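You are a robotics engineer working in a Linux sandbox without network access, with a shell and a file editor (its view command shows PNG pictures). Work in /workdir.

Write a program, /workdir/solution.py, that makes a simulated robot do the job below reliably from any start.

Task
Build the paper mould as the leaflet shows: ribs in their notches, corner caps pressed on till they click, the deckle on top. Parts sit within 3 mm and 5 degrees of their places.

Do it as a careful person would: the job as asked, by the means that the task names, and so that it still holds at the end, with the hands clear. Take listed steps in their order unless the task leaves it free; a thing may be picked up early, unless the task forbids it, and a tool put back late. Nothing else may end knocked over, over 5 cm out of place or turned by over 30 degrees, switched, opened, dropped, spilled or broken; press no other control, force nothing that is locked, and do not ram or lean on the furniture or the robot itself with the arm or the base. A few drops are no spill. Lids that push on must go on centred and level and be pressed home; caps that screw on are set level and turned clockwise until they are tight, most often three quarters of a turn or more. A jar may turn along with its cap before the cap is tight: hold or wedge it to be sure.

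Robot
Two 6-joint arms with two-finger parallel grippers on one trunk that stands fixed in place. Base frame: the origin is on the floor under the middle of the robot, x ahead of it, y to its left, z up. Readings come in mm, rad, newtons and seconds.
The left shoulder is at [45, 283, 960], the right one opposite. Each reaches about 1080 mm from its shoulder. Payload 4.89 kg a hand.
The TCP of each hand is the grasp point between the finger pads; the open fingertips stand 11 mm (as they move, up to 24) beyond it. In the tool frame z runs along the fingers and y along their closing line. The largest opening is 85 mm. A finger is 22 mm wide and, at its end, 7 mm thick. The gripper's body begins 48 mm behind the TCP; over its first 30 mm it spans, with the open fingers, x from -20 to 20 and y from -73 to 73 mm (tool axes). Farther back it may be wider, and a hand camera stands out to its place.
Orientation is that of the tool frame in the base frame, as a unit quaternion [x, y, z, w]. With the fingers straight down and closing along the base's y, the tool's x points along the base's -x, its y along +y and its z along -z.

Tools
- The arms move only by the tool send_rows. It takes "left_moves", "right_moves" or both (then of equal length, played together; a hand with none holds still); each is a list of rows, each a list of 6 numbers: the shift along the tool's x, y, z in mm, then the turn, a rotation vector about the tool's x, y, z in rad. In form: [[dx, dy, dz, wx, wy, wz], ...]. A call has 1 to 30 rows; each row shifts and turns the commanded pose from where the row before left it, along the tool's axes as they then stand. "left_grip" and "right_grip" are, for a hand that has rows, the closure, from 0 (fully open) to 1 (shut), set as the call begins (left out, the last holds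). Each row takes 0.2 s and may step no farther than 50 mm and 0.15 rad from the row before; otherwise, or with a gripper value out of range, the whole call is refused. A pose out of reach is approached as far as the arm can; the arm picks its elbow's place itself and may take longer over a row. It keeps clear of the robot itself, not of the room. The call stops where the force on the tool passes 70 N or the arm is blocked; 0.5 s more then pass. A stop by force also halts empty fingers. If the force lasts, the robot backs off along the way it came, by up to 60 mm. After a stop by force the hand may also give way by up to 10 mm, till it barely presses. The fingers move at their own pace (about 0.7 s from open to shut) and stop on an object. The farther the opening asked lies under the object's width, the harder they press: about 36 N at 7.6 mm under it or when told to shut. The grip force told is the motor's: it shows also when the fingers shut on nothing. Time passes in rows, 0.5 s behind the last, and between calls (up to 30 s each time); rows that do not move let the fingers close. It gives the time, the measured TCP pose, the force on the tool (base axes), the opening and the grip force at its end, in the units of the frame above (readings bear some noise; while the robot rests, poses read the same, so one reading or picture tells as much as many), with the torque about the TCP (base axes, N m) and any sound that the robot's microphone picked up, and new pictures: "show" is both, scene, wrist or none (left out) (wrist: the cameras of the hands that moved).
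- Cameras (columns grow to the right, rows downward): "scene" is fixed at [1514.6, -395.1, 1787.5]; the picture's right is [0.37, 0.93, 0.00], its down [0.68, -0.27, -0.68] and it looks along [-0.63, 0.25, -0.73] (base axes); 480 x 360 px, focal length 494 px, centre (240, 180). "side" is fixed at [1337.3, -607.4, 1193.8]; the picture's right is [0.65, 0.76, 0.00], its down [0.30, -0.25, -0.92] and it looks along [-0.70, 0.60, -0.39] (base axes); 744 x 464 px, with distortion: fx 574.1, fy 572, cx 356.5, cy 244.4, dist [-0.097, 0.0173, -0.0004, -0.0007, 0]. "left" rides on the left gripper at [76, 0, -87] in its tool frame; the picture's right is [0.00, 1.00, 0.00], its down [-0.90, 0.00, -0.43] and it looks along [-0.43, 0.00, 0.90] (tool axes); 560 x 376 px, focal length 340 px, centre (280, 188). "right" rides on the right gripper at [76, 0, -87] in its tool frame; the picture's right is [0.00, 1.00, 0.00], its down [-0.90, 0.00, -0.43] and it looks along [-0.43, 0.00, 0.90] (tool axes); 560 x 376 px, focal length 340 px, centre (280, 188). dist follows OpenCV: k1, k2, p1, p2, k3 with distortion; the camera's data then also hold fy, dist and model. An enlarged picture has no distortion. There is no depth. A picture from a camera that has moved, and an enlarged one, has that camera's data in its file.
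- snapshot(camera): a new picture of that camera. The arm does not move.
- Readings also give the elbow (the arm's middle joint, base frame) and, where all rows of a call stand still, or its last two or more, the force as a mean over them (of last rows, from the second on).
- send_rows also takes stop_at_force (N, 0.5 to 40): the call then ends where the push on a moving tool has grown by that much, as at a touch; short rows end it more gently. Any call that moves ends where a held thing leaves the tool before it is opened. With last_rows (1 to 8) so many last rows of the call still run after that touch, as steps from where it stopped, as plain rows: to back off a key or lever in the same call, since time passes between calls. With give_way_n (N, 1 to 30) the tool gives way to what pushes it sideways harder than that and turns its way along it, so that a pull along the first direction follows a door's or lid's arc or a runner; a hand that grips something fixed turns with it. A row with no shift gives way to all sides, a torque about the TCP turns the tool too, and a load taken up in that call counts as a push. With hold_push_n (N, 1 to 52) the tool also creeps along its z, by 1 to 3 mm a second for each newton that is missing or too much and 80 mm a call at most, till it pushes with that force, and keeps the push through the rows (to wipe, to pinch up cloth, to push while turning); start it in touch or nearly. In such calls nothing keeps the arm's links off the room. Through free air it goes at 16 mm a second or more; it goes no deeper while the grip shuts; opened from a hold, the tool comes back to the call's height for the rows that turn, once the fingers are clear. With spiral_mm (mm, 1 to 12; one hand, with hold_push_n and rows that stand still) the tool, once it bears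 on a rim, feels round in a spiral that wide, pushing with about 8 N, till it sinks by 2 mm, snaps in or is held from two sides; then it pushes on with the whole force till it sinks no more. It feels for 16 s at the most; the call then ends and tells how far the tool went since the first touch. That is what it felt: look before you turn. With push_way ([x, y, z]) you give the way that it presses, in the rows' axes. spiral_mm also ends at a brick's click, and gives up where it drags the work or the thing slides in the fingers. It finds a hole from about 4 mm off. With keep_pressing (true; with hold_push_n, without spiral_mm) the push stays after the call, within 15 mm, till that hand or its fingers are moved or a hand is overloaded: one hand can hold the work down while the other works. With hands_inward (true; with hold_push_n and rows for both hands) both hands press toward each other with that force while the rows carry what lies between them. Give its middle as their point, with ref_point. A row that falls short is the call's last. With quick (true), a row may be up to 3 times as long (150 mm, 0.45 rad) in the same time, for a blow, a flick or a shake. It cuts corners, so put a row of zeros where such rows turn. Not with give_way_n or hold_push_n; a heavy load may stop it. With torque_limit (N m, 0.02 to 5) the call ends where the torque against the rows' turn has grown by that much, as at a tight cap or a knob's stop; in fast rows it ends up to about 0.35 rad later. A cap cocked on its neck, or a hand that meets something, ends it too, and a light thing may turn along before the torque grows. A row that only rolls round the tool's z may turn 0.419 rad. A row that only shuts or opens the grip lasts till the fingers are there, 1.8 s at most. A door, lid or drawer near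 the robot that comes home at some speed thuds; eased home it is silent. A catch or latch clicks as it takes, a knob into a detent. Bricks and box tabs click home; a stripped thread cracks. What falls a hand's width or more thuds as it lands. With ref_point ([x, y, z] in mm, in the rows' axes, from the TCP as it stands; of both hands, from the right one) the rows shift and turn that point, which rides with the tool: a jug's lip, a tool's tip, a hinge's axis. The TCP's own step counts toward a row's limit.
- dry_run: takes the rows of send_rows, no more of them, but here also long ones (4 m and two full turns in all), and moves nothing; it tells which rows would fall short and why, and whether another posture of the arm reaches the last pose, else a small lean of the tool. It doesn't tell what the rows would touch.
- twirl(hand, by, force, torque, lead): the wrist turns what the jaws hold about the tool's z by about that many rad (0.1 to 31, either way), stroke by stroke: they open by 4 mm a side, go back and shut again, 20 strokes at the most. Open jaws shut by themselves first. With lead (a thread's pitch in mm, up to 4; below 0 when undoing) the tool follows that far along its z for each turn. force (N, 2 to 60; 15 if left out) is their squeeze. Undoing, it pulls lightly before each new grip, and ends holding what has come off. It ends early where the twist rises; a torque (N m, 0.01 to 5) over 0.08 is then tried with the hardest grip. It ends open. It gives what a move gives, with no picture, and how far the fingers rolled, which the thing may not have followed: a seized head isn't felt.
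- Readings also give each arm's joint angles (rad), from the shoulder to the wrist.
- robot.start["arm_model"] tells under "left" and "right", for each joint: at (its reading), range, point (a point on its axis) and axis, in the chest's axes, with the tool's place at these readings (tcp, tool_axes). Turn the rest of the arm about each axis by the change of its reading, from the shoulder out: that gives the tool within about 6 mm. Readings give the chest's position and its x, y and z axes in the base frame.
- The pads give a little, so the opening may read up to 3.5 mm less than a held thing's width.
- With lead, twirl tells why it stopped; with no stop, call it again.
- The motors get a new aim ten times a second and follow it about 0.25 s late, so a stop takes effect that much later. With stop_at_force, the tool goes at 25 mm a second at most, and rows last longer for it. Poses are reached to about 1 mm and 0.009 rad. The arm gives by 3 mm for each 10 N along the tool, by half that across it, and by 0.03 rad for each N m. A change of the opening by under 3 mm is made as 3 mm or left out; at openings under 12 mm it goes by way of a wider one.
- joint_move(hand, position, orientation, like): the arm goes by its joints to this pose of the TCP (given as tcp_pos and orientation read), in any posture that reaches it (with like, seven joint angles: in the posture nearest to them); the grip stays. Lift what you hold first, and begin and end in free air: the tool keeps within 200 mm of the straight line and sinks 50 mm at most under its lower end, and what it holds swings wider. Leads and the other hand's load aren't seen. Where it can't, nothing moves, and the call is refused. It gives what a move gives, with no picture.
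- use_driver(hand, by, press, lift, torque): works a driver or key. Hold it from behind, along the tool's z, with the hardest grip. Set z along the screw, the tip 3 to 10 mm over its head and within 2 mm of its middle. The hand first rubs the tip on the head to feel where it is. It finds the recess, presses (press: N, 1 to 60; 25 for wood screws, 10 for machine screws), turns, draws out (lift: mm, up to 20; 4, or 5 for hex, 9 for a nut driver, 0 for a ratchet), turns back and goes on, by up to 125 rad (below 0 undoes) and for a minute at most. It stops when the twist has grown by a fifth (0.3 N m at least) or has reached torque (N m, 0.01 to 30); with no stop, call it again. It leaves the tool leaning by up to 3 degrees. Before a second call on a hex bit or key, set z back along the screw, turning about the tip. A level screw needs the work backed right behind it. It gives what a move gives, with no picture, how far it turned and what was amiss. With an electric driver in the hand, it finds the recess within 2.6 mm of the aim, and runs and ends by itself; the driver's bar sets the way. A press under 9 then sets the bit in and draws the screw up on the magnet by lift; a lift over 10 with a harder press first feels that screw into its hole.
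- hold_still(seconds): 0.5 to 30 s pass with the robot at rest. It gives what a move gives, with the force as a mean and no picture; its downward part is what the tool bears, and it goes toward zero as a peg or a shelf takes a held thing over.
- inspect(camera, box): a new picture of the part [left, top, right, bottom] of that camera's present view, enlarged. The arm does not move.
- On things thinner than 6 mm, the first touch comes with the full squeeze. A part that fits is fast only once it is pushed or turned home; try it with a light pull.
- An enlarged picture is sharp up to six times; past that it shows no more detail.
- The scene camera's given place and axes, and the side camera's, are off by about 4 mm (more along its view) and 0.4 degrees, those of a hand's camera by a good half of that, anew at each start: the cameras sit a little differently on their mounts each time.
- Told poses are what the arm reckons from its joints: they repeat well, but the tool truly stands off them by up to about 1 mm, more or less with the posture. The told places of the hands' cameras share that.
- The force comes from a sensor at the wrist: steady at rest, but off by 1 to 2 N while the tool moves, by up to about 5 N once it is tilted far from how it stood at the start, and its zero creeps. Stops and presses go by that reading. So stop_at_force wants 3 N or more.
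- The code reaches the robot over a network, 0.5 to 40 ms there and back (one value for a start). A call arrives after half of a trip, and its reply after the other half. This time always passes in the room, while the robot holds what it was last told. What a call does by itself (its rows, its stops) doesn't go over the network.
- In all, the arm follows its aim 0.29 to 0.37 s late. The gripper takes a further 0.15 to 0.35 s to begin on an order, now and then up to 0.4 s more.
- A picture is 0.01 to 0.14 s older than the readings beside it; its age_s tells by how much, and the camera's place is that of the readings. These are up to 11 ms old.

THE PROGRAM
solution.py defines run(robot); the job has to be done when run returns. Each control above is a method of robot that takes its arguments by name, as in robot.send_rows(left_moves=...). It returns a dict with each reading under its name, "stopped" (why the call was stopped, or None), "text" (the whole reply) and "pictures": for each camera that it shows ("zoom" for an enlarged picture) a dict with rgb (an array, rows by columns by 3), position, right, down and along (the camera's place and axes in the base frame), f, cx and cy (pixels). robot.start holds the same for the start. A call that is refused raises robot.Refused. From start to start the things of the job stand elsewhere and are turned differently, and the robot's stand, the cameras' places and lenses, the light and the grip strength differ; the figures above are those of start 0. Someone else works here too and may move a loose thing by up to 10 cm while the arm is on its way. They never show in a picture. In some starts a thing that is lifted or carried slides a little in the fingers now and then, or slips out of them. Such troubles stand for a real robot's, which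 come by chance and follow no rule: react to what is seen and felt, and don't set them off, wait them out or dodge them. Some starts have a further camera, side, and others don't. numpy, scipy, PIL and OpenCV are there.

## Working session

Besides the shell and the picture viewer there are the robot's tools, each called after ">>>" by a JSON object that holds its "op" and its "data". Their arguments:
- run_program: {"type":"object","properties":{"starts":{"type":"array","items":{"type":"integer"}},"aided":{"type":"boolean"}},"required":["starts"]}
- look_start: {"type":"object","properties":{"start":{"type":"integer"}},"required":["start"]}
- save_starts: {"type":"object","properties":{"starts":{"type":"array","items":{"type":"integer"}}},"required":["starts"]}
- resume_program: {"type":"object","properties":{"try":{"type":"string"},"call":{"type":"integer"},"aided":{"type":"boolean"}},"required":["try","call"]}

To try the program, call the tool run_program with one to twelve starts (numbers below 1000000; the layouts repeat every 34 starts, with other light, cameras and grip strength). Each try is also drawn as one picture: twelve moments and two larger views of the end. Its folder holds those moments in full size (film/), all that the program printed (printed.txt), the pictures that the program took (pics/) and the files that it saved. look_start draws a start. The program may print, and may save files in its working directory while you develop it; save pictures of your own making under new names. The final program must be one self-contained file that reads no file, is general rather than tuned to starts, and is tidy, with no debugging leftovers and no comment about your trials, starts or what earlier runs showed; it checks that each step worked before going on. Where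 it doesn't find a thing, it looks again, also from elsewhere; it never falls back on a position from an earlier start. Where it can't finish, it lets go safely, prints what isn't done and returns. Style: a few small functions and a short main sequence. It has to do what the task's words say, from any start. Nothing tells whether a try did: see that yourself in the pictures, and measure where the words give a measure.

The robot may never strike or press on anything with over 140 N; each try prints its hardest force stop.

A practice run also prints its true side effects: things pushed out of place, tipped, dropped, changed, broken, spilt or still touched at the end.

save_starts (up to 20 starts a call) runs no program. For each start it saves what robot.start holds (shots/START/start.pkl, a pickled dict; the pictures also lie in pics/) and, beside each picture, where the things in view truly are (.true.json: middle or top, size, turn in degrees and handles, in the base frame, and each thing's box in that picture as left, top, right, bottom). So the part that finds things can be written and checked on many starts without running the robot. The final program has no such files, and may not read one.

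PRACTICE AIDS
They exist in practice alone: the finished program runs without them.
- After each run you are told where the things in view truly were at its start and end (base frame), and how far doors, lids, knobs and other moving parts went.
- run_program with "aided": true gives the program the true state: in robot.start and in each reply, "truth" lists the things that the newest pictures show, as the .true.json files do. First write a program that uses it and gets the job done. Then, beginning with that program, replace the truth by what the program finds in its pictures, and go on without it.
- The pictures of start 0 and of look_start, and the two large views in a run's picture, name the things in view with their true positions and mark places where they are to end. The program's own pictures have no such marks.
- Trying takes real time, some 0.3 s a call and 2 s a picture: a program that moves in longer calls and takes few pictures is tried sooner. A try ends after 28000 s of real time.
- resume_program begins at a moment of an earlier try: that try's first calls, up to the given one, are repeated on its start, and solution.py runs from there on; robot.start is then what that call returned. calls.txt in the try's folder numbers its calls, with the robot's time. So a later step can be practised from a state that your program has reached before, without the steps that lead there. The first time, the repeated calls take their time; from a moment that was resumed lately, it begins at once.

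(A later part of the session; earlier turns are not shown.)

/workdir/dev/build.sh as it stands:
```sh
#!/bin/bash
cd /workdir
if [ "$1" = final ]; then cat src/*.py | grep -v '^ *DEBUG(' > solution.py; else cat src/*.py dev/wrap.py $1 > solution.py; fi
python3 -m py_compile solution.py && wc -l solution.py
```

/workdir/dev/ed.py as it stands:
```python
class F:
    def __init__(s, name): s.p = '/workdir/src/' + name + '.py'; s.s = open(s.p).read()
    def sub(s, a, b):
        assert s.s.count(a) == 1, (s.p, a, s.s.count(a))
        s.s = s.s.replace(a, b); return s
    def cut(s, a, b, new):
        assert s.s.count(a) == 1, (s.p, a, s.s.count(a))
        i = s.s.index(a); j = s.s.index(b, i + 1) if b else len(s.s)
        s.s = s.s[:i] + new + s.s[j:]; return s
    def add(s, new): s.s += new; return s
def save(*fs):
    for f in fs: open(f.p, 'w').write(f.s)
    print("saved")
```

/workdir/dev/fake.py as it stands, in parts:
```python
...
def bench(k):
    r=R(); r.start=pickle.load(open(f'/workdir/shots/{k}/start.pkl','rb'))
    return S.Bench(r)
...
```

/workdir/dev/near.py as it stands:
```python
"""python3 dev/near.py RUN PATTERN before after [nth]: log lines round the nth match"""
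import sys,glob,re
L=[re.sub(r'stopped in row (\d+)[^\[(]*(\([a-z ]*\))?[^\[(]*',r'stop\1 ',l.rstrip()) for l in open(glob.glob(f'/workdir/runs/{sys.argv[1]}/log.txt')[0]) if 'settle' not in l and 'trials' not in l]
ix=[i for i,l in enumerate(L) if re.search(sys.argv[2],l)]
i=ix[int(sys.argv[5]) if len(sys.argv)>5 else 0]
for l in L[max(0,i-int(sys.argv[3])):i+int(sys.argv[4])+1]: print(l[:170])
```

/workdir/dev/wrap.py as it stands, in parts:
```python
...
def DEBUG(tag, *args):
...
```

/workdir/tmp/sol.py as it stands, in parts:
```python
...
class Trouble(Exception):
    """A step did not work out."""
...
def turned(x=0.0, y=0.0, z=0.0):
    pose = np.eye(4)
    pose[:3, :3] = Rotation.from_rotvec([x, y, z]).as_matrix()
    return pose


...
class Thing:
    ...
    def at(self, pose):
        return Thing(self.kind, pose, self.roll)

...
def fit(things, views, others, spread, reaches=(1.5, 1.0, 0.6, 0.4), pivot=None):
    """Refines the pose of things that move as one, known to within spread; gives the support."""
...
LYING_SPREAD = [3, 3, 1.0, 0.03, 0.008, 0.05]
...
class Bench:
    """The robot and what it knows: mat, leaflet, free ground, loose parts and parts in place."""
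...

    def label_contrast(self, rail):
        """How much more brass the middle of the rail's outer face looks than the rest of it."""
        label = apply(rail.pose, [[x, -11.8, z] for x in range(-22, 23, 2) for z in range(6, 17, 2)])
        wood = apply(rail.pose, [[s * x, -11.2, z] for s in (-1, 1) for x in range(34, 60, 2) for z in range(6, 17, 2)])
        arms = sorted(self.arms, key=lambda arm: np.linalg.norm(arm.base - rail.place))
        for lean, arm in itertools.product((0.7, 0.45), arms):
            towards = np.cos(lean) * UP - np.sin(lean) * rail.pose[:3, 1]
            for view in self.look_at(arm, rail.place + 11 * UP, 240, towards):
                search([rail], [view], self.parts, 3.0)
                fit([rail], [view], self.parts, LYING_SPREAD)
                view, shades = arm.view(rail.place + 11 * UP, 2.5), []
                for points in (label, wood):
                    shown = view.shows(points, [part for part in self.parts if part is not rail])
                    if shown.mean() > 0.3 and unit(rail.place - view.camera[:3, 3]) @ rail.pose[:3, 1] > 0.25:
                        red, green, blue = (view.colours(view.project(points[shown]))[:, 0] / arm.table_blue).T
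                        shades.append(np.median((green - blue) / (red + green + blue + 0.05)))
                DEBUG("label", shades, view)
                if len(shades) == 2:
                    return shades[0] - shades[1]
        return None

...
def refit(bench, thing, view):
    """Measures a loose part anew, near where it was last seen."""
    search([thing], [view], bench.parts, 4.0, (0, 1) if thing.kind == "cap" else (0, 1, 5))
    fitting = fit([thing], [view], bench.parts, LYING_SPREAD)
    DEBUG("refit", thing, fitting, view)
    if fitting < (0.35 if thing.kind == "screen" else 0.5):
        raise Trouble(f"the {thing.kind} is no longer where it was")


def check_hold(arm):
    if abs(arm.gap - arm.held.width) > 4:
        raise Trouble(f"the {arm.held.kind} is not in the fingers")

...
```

```bash
cd /workdir/dev; python3 - <<'EOF'
from ed import *
e=F('d_bench')
e.sub('''    def label_contrast(self, rail):
''','''    def check_direction(self, rail, view):
        """Makes sure from close by that a side rail's notches open the way that was thought."""
        reverse, others = rail.at(rail.pose @ turned(z=np.pi)), [part for part in self.parts if part is not rail]
        fitting, reverse_fitting = (fit([way], [view], others, LYING_SPREAD) for way in (rail, reverse))
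        DEBUG("direction", fitting, reverse_fitting)
        if reverse_fitting > max(fitting + 0.03, 0.6):
            rail.pose = reverse.pose
            raise Trouble("a side rail lies the other way round")

    def label_contrast(self, rail):
''')
e.sub('''                fit([rail], [view], self.parts, LYING_SPREAD)
                view, shades''','''                self.check_direction(rail, view)
                view, shades''')
save(e)
e=F('e_handle')
e.sub('''        raise Trouble(f"the {thing.kind} is no longer where it was")


def check_hold''','''        raise Trouble(f"the {thing.kind} is no longer where it was")
    if thing.kind == "side rail":
        bench.check_direction(thing, view)


def check_hold''')
save(e)
EOF
cat > p11.py <<'EOF'


# probe: reverses the side rails' first reading, and the plain one again before its step
_survey, _do_step = Bench.survey, do_step
_G = {"done": False}
def _s(self):
    _survey(self)
    for part in self.loose:
        if part.kind == "side rail":
            part.pose = part.pose @ turned(z=np.pi)
Bench.survey = _s
def do_step(bench, steps, name):
    if name == "plain side rail" and not _G["done"]:
        _G["done"] = True
        for part in bench.loose:
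            if part.kind == "side rail":
                part.pose = part.pose @ turned(z=np.pi)
    if name == "end rail 1":
        bench.setbacks = 9
        raise Trouble("probe over")
    _do_step(bench, steps, name)
EOF
cd ..; dev/build.sh dev/p11.py
```

```text
saved
saved
2115 solution.py
```

>>> {"op": "run_program", "data": {"starts": [195,176,187,191], "aided": true}}

```text
start 195: the program ran to its end; ended at 430 s after 280 calls; force stops 0; side effects: none; picture: runs/035_start195/film.png
truly, at the start (base frame, mm): labelled side rail middle [574.0, -13.0, 759.0], turned -83.0 degrees; plain side rail middle [709.0, -130.0, 758.0], turned -135.0 degrees; end rail middle [471.0, -104.0, 751.0], turned 2.0 degrees; end rail middle [426.0, -125.0, 751.0], turned -3.0 degrees; mould rib middle [820.0, -119.0, 747.0], turned 1.0 degrees; mould rib middle [890.0, -139.0, 747.0], turned 32.0 degrees; mould rib middle [916.0, 123.0, 747.0], turned -167.0 degrees; mould rib middle [1027.0, -143.0, 747.0], turned 140.0 degrees; wire screen middle [395.0, 83.0, 757.0], turned 6.0 degrees; deckle frame middle [727.0, 85.0, 748.0], turned -176.0 degrees; corner cap middle [550.0, -198.0, 748.0], turned 164.0 degrees; corner cap middle [538.0, -160.0, 748.0], turned 116.0 degrees; corner cap middle [350.0, -119.0, 748.0], turned -79.0 degrees; corner cap middle [334.0, -158.0, 748.0], turned 134.0 degrees; mould leaflet middle [647.0, 307.0, 873.0], turned -1.0 degrees
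truly, at the end (base frame, mm): labelled side rail middle [649.0, -48.0, 759.0], turned 0.0 degrees; plain side rail middle [649.0, 90.0, 759.0], turned 180.0 degrees; end rail middle [623.0, -107.0, 751.0], turned 91.0 degrees; end rail middle [337.0, 278.0, 751.0], turned -1.0 degrees; mould rib middle [820.0, -119.0, 747.0], turned 1.0 degrees; mould rib middle [890.0, -139.0, 747.0], turned 32.0 degrees; mould rib middle [916.0, 123.0, 747.0], turned -167.0 degrees; mould rib middle [1027.0, -143.0, 747.0], turned 140.0 degrees; wire screen middle [395.0, 83.0, 757.0], turned 6.0 degrees; deckle frame middle [414.0, -124.0, 746.0], turned -176.0 degrees; corner cap middle [550.0, -198.0, 748.0], turned 164.0 degrees; corner cap middle [559.0, -156.0, 748.0], turned 116.0 degrees; corner cap middle [431.0, -124.0, 748.0], turned -79.0 degrees; corner cap middle [286.0, -189.0, 748.0], turned 134.0 degrees
labelled side rail: a side rail lies the other way round
labelled side rail: a side rail lies the other way round
plain side rail: the end rail is no longer where it was
plain side rail: a side rail lies the other way round
end rail 1: probe over
Not done: end rail 1, end rail 2, rib 1, rib 2, rib 3, rib 4, screen, cap 1, cap 2, cap 3, cap 4, deckle

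start 176: the program ran to its end; ended at 407 s after 260 calls; force stops 0; side effects: none; picture: runs/035_start176/film.png
truly, at the start (base frame, mm): labelled side rail middle [600.0, -49.0, 759.0], turned 0.0 degrees; plain side rail middle [606.0, 104.0, 759.0], turned -1.0 degrees; end rail middle [598.0, -153.0, 751.0], turned 72.0 degrees; end rail middle [382.0, -111.0, 751.0], turned 16.0 degrees; mould rib middle [783.0, -130.0, 747.0], turned -59.0 degrees; mould rib middle [784.0, -203.0, 747.0], turned 82.0 degrees; mould rib middle [944.0, -141.0, 747.0], turned 165.0 degrees; mould rib middle [889.0, -125.0, 747.0], turned 174.0 degrees; wire screen middle [371.0, 86.0, 757.0], turned 4.0 degrees; deckle frame middle [869.0, 62.0, 746.0], turned 8.0 degrees; corner cap middle [278.0, -106.0, 748.0], turned -161.0 degrees; corner cap middle [242.0, -56.0, 748.0], turned 65.0 degrees; corner cap middle [617.0, -89.0, 748.0], turned 130.0 degrees; mould leaflet middle [585.0, 321.0, 873.0], turned 9.0 degrees
truly, at the end (base frame, mm): labelled side rail middle [600.0, -49.0, 759.0], turned 0.0 degrees; plain side rail middle [602.0, 90.0, 759.0], turned 180.0 degrees; end rail middle [598.0, -153.0, 751.0], turned 72.0 degrees; end rail middle [382.0, -111.0, 751.0], turned 16.0 degrees; mould rib middle [783.0, -130.0, 747.0], turned -59.0 degrees; mould rib middle [784.0, -203.0, 747.0], turned 82.0 degrees; mould rib middle [944.0, -141.0, 747.0], turned 165.0 degrees; mould rib middle [889.0, -125.0, 747.0], turned 174.0 degrees; wire screen middle [353.0, 85.0, 757.0], turned 4.0 degrees; deckle frame middle [869.0, 62.0, 746.0], turned 8.0 degrees; corner cap middle [444.0, -45.0, 748.0], turned -81.0 degrees; corner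 cap middle [278.0, -106.0, 748.0], turned -161.0 degrees; corner cap middle [242.0, -56.0, 748.0], turned 65.0 degrees; corner cap middle [617.0, -89.0, 748.0], turned 130.0 degrees; mould leaflet middle [585.0, 321.0, 873.0], turned 9.0 degrees
labelled side rail: a side rail lies the other way round
labelled side rail: a side rail lies the other way round
plain side rail: a side rail lies the other way round
plain side rail: the side rail is not in its place
end rail 1: probe over
Not done: end rail 1, end rail 2, rib 1, rib 2, rib 3, rib 4, screen, cap 1, cap 2, cap 3, cap 4, deckle

start 187: the program ran to its end; ended at 293 s after 188 calls; force stops 0; side effects: none; picture: runs/035_start187/film.png
truly, at the start (base frame, mm): labelled side rail middle [600.0, -99.0, 759.0], turned 0.0 degrees; plain side rail middle [663.0, -204.0, 757.0], turned -38.0 degrees; end rail middle [447.0, -179.0, 751.0], turned 0.0 degrees; end rail middle [618.0, 112.0, 751.0], turned -123.0 degrees; mould rib middle [872.0, -115.0, 747.0], turned -33.0 degrees; mould rib middle [791.0, -179.0, 747.0], turned 13.0 degrees; mould rib middle [603.0, -42.0, 749.0], turned 106.0 degrees; mould rib middle [948.0, -243.0, 747.0], turned 98.0 degrees; wire screen middle [350.0, 67.0, 757.0], turned 7.0 degrees; deckle frame middle [878.0, 51.0, 746.0], turned 5.0 degrees; corner cap middle [329.0, -68.0, 748.0], turned -116.0 degrees; corner cap middle [316.0, -148.0, 748.0], turned 175.0 degrees; corner cap middle [254.0, -197.0, 748.0], turned 87.0 degrees; corner cap middle [528.0, 26.0, 750.0], turned 21.0 degrees; mould leaflet middle [577.0, 292.0, 873.0], turned -1.0 degrees
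truly, at the end (base frame, mm): labelled side rail middle [600.0, -99.0, 759.0], turned 0.0 degrees; plain side rail middle [600.0, 39.0, 759.0], turned -180.0 degrees; end rail middle [447.0, -179.0, 751.0], turned 0.0 degrees; end rail middle [620.0, 115.0, 751.0], turned -100.0 degrees; mould rib middle [872.0, -115.0, 747.0], turned -33.0 degrees; mould rib middle [791.0, -179.0, 747.0], turned 13.0 degrees; mould rib middle [557.0, -190.0, 747.0], turned 61.0 degrees; mould rib middle [948.0, -243.0, 747.0], turned 98.0 degrees; wire screen middle [350.0, 67.0, 757.0], turned 7.0 degrees; deckle frame middle [878.0, 51.0, 746.0], turned 5.0 degrees; corner cap middle [329.0, -68.0, 748.0], turned -116.0 degrees; corner cap middle [316.0, -148.0, 748.0], turned 175.0 degrees; corner cap middle [254.0, -197.0, 748.0], turned 87.0 degrees; corner cap middle [507.0, 98.0, 748.0], turned 21.0 degrees; mould leaflet middle [577.0, 292.0, 873.0], turned -1.0 degrees
labelled side rail: a side rail lies the other way round
labelled side rail: a side rail lies the other way round
plain side rail: a side rail lies the other way round
end rail 1: probe over
Not done: end rail 1, end rail 2, rib 1, rib 2, rib 3, rib 4, screen, cap 1, cap 2, cap 3, cap 4, deckle

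start 191: the program ran to its end; ended at 338 s after 212 calls; force stops 0; side effects: none; picture: runs/035_start191/film.png
truly, at the start (base frame, mm): labelled side rail middle [620.0, -163.0, 757.0], turned 180.0 degrees; plain side rail middle [613.0, -205.0, 757.0], turned -178.0 degrees; end rail middle [355.0, -109.0, 751.0], turned 111.0 degrees; end rail middle [514.0, 21.0, 753.0], turned 5.0 degrees; mould rib middle [798.0, -191.0, 747.0], turned -170.0 degrees; mould rib middle [618.0, -21.0, 749.0], turned 124.0 degrees; mould rib middle [993.0, -107.0, 747.0], turned 6.0 degrees; mould rib middle [941.0, 103.0, 747.0], turned 18.0 degrees; wire screen middle [319.0, 69.0, 757.0], turned 19.0 degrees; deckle frame middle [812.0, 33.0, 746.0], turned 88.0 degrees; corner cap middle [554.0, -244.0, 748.0], turned 28.0 degrees; corner cap middle [249.0, -159.0, 748.0], turned 84.0 degrees; corner cap middle [461.0, -245.0, 748.0], turned -18.0 degrees; corner cap middle [364.0, -247.0, 748.0], turned -23.0 degrees; mould leaflet middle [658.0, 304.0, 873.0], turned 1.0 degrees
truly, at the end (base frame, mm): labelled side rail middle [598.0, -99.0, 759.0], turned 0.0 degrees; plain side rail middle [598.0, 39.0, 759.0], turned -180.0 degrees; end rail middle [355.0, -109.0, 751.0], turned 111.0 degrees; end rail middle [539.0, 114.0, 751.0], turned 95.0 degrees; mould rib middle [798.0, -191.0, 747.0], turned -170.0 degrees; mould rib middle [555.0, 162.0, 747.0], turned 102.0 degrees; mould rib middle [993.0, -107.0, 747.0], turned 6.0 degrees; mould rib middle [941.0, 103.0, 747.0], turned 18.0 degrees; wire screen middle [319.0, 69.0, 757.0], turned 19.0 degrees; deckle frame middle [812.0, 33.0, 746.0], turned 88.0 degrees; corner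 cap middle [554.0, -244.0, 748.0], turned 28.0 degrees; corner cap middle [249.0, -159.0, 748.0], turned 84.0 degrees; corner cap middle [461.0, -245.0, 748.0], turned -18.0 degrees; corner cap middle [364.0, -247.0, 748.0], turned -23.0 degrees
labelled side rail: a side rail lies the other way round
labelled side rail: a side rail lies the other way round
plain side rail: a side rail lies the other way round
end rail 1: probe over
Not done: end rail 1, end rail 2, rib 1, rib 2, rib 3, rib 4, screen, cap 1, cap 2, cap 3, cap 4, deckle
```

```bash
cd /workdir; grep -h direction runs/035_*/log.txt | awk '{printf "%s/%s ", $3,$4}'; echo; python3 dev/near.py 035_start176 'not in its place' 22 22 | cut -c1-190; echo; for f in runs/02[5-9]_*/log.txt runs/03[0-2]_*/log.txt; do awk -v f=$f '/TROUBLE/{t=$0} / lost /{ if (t ~ /cap/) print f, $0}' $f; done | cut -c1-130
```

```text
0.79/0.94 0.97/0.78 0.70/0.88 0.96/0.74 0.96/0.73 0.72/0.98 0.97/0.72 0.99/0.74 0.82/0.95 0.97/0.76 0.81/0.95 0.98/0.79 0.94/0.78 0.74/0.99 0.99/0.73 0.83/0.97 0.95/0.73 0.81/0.97 0.94/0.74 0.96/0.74 0.94/0.68 0.71/0.99 0.98/0.71 0.81/0.96 0.97/0.78 0.81/0.97 0.98/0.79 0.97/0.79 0.99/0.76 1.00/0.74 0.97/0.72 0.73/0.99 0.99/0.74 
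#157 refit <side rail [606.6 103.9 742.3] -1.5> 0.97 v157
#157 direction 0.97 0.72
#161 gripped <side rail [606.5 103.9 742.6] -1.5> 21.90 [-0.36 -0.27 0.21|-4 4 3.8]
#164 held <side rail [599.4  89.4 797.7] -179.9> (0.98 0.98) [-0.04 -0.30 0.08|-0 1 3.1] (v164)
#164 frame 0.96 [2.10 0.72 -1.66|1 -1 -4.4] (v164)
#167 held <side rail [602.   89.3 748.8] 179.6> (0.99 0.99) [-0.01 -0.03 0.02|-1 1 0.0] (v166 v167)
#167 frame 0.82 [0.98 0.45 1.19|-0 1 -0.7] (v166 v167)
#167 align 0 [-0.83 -0.93 -0.00|0 0 1.3] 2.10
#171 held <side rail [602.9  90.4 750. ] 179.7> (0.99 0.99) [-0.01 -0.02 0.01|-1 0 0.0] (v170 v171)
#171 frame 0.80 [0.01 0.56 0.12|-0 -0 5.7] (v170 v171)
#171 align 2 [0.45 -0.45 -0.00|0 0 6.3] 2.13
#176 held <side rail [602.3  91.  749.7] -180.0> (0.99 0.99) [0.00 -0.02 0.00|-1 -0 -0.0] (v175 v176)
#176 frame 0.83 [2.21 -0.36 -0.09|0 0 -2.1] (v175 v176)
#176 align 5 [-2.46 0.51 -0.00|0 0 -2.5] 6.15
#179 held <side rail [604.7  90.8 750.2] 179.9> (0.99 0.99) [-0.00 -0.02 0.01|-1 0 -0.0] (v178 v179)
#179 frame 0.83 [-0.09 -0.05 -0.01|-0 0 -1.4] (v178 v179)
#179 align 6 [-0.14 0.35 -0.00|0 0 -1.0] 0.89
#180 lowered 0.75 [0.1 0.1 1.3] [-0.01 -0.60 0.75|-3 2 2.1]
#187 frame 0.72 [-0.12 0.24 2.23|0 -0 1.4] (v185 v186 v187)
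#187   single <side rail [602.3 -47.4 744.5] 0.1> 0.75 (0.75 0.48 0.51)
#187   single <side rail [604.9  91.3 744.5] -179.8> 0.93 (0.93 0.63 0.56)
#187 placed <side rail [604.9  91.3 744.5] -179.8> True 2.87 (v185 v186 v187)
#187 TROUBLE the side rail is not in its place
#188 put back P[569.   18.7 907.3][179.8 -24.9  -0.1] 85.30 v188
#195 frame 0.61 [0.22 0.54 0.91|2 -1 -1.0] (v193 v194 v195)
#195   single <side rail [601.5 -46.9 745.3] 0.0> 0.72 (0.72 0.54 0.57)
#195   single <side rail [604.7  91.4 745.5] -179.9> 0.81 (0.81 0.61 0.54)
#195 placed <side rail [604.7  91.4 745.5] -179.9> True 3.26 (v193 v194 v195)
#198   single <side rail [601.8 -47.  745.3] 0.0> 0.69 (0.69 0.54 0.57)
#198 frame 0.95 [0.03 -0.69 -2.78|-2 -0 0.0] (v196 v197 v198)
#198   single <side rail [601.8 -47.6 742.6] 0.0> 0.95 (0.95 0.58 0.59)
#206 fallen ((0.98 604.91 91.32) (0.84 604.91 93.32) (0.83 604.91 91.32) (0.47 490.91 93.32)) 0:0.89 0:0.67 1:0.66 0:0.89 3:0.65 0:0.89
#211 fallen ((0.99 605.07 92.03) (0.87 605.07 92.03) (0.76 601.07 92.03) (0.47 489.07 92.03)) 0:0.74 3:0.60 0:0.58 0:0.74 1:0.57 3:0.56
#217 fallen ((0.97 604.95 91.92) (0.80 604.95 91.92) (0.66 602.95 91.92) (0.46 488.95 91.92)) 0:0.76 0:0.61 3:0.59 3:0.56 0:0.76 1:0.50
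#217 lost 0.76 0 P[604.4  91.8 741.4][ -0.2   0.  179.9] (v200 v202 v204 v206 v208 v211 v214 v217)
#217 STEP plain side rail
#217 fit in <side rail [604.4  91.8 741.4] 179.9> left P[-0.  0. 31.][180.   0. 180.]
#220 refit <side rail [604.6  91.3 742.2] 179.9> 0.99 v220
#220 direction 0.99 0.74
#224 gripped <side rail [604.8  91.3 742.5] 179.9> 21.90 [-0.15 0.01 -0.59|-4 4 2.5]
#227 held <side rail [601.8  90.7 798. ] 179.9> (0.98 0.98) [-0.09 -0.22 0.09|-0 7 0.2] (v227)
#227 frame 0.95 [-0.13 -0.44 -1.56|-0 0 -5.5] (v227)
#230 held <side rail [602.   89.3 749.6] 179.8> (0.98 0.98) [-0.05 -0.07 0.05|-3 1 -0.2] (v229 v230)
#230 frame 0.81 [0.27 0.73 1.15|-0 1 7.5] (v229 v230)
#230 align 0 [0.33 -1.31 -0.00|0 0 5.5] 3.69

runs/025_start2/log.txt #154 lost 0.88 3 P[ 465.9 -224.1  739.3][  1.3   0.2 -23. ] (v136 v138 v140 v142 v144 v145 v147 v148 v150 
runs/025_start2/log.txt #194 lost 0.89 0 P[317.6 187.7 757.9][-0.2  0.1 -0.2] (v182 v184 v186 v188 v190 v191 v193 v194)
runs/025_start22/log.txt #121 lost 0.82 3 P[442.2 138.1 757.9][   0.2    0.  -123.6] (v109 v111 v113 v115 v117 v118 v120 v121)
runs/025_start22/log.txt #175 lost 0.97 3 P[532.1 -73.4 739.4][  1.3  -0.  -85.4] (v163 v165 v167 v169 v171 v172 v174 v175)
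runs/025_start22/log.txt #211 lost 0.79 3 P[ 507.8 -148.8  739.7][  0.2  -0.  167.4] (v199 v201 v203 v205 v207 v208 v210 v211)
runs/025_start7/log.txt #126 lost 0.87 3 P[373.5 115.2 758.3][  2.7  -0.  160.2] (v114 v116 v118 v120 v122 v123 v125 v126)
runs/025_start7/log.txt #186 lost 0.54 3 P[ 428.3 -148.4  739. ][ 0.3  0.  73. ] (v168 v170 v172 v174 v176 v177 v179 v180 v182 v18
runs/025_start7/log.txt #212 lost 0.97 0 P[346.3 192.5 758.5][ 0.   0.  -7.8] (v200 v202 v204 v206 v208 v209 v211 v212)
runs/026_start22/log.txt #507 lost 0 None None (v501 v503 v505 v507)
runs/026_start7/log.txt #558 lost 0.85 0 P[ 476.1 -131.2  739.7][ 0.   0.  -0.2] (v546 v548 v550 v552 v554 v555 v557 v558)
runs/028_start146/log.txt #395 lost 1.00 0 P[ 596.4 -217.6  740.8][  0.1   0.  -14.5] (v383 v385 v387 v389 v391 v392 v394 v395)
runs/028_start150/log.txt #398 lost 1.00 0 P[ 718.7 -103.7  739.9][ 0.1  0.  10.5] (v386 v388 v390 v392 v394 v395 v397 v398)
runs/030_start171/log.txt #351 lost 0.92 0 P[ 494.2 -136.   739.4][ 0.   0.  -3.6] (v339 v341 v343 v345 v347 v348 v350 v351)
runs/032_start179/log.txt #92 lost 1.00 0 P[607.6 -25.4 742. ][ 0.3 -0.1 -3.9] (v80 v82 v84 v86 v88 v89 v91 v92)
```

```bash
cd /workdir && dev/build.sh final; python3 dev/lint.py; wc -l solution.py; python3 -m py_compile solution.py && echo ok; diff <(cat tmp/final_033.py) solution.py
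```

```text
2004 solution.py
unused def run
196 [(33, 'lay_screen'), (31, 'hand_over'), (28, 'push_screen_back'), (26, 'leaflet_steps'), (25, 'calibrate'), (24, 'posture'), (24, 'plan_hand_over'), (22, 'measure'), (22, 'do_step'), (21, 'grips'), (21, 'free_spots'), (21, 'fit_in')]
120 0 0
['            print(f"{failed}: {trouble}")', '        print("The arms are not parked:", trouble)', '        print("Stopped:", trouble)', '        print("Not done: " + ", ".join(undone) if undone else "The mould is built.")']
['# ---------------------------------------------------------------- poses (4 x 4 matrices)', '# ---------------------------------------------------------------- shapes of the parts', '# ---------------------------------------------------------------- fitting shapes to pictures', '# ---------------------------------------------------------------- finding things on the table', '# The ways in which a part can come to lie: quarter turns about x, and half turns about the upright.', '# ---------------------------------------------------------------- the arms', '# ---------------------------------------------------------------- the bench and what lies on it', '# ---------------------------------------------------------------- picking up and setting down', "SPLAY = 0.055  # the arm's give away from its shoulder, for each newton that it presses down", '# ---------------------------------------------------------------- the screen, carried between both hands', "# ---------------------------------------------------------------- the leaflet's steps", 'CREEP = 1.2  # allowance for the frame sliding away from the robot under the presses']
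2004 solution.py
ok
1048a1049,1056
>     def check_direction(self, rail, view):
>         """Makes sure from close by that a side rail's notches open the way that was thought."""
>         reverse, others = rail.at(rail.pose @ turned(z=np.pi)), [part for part in self.parts if part is not rail]
>         fitting, reverse_fitting = (fit([way], [view], others, LYING_SPREAD) for way in (rail, reverse))
>         if reverse_fitting > max(fitting + 0.03, 0.6):
>             rail.pose = reverse.pose
>             raise Trouble("a side rail lies the other way round")
> 
1058c1066
<                 fit([rail], [view], self.parts, LYING_SPREAD)
---
>                 self.check_direction(rail, view)
1166a1175,1176
>     if thing.kind == "side rail":
>         bench.check_direction(thing, view)
```

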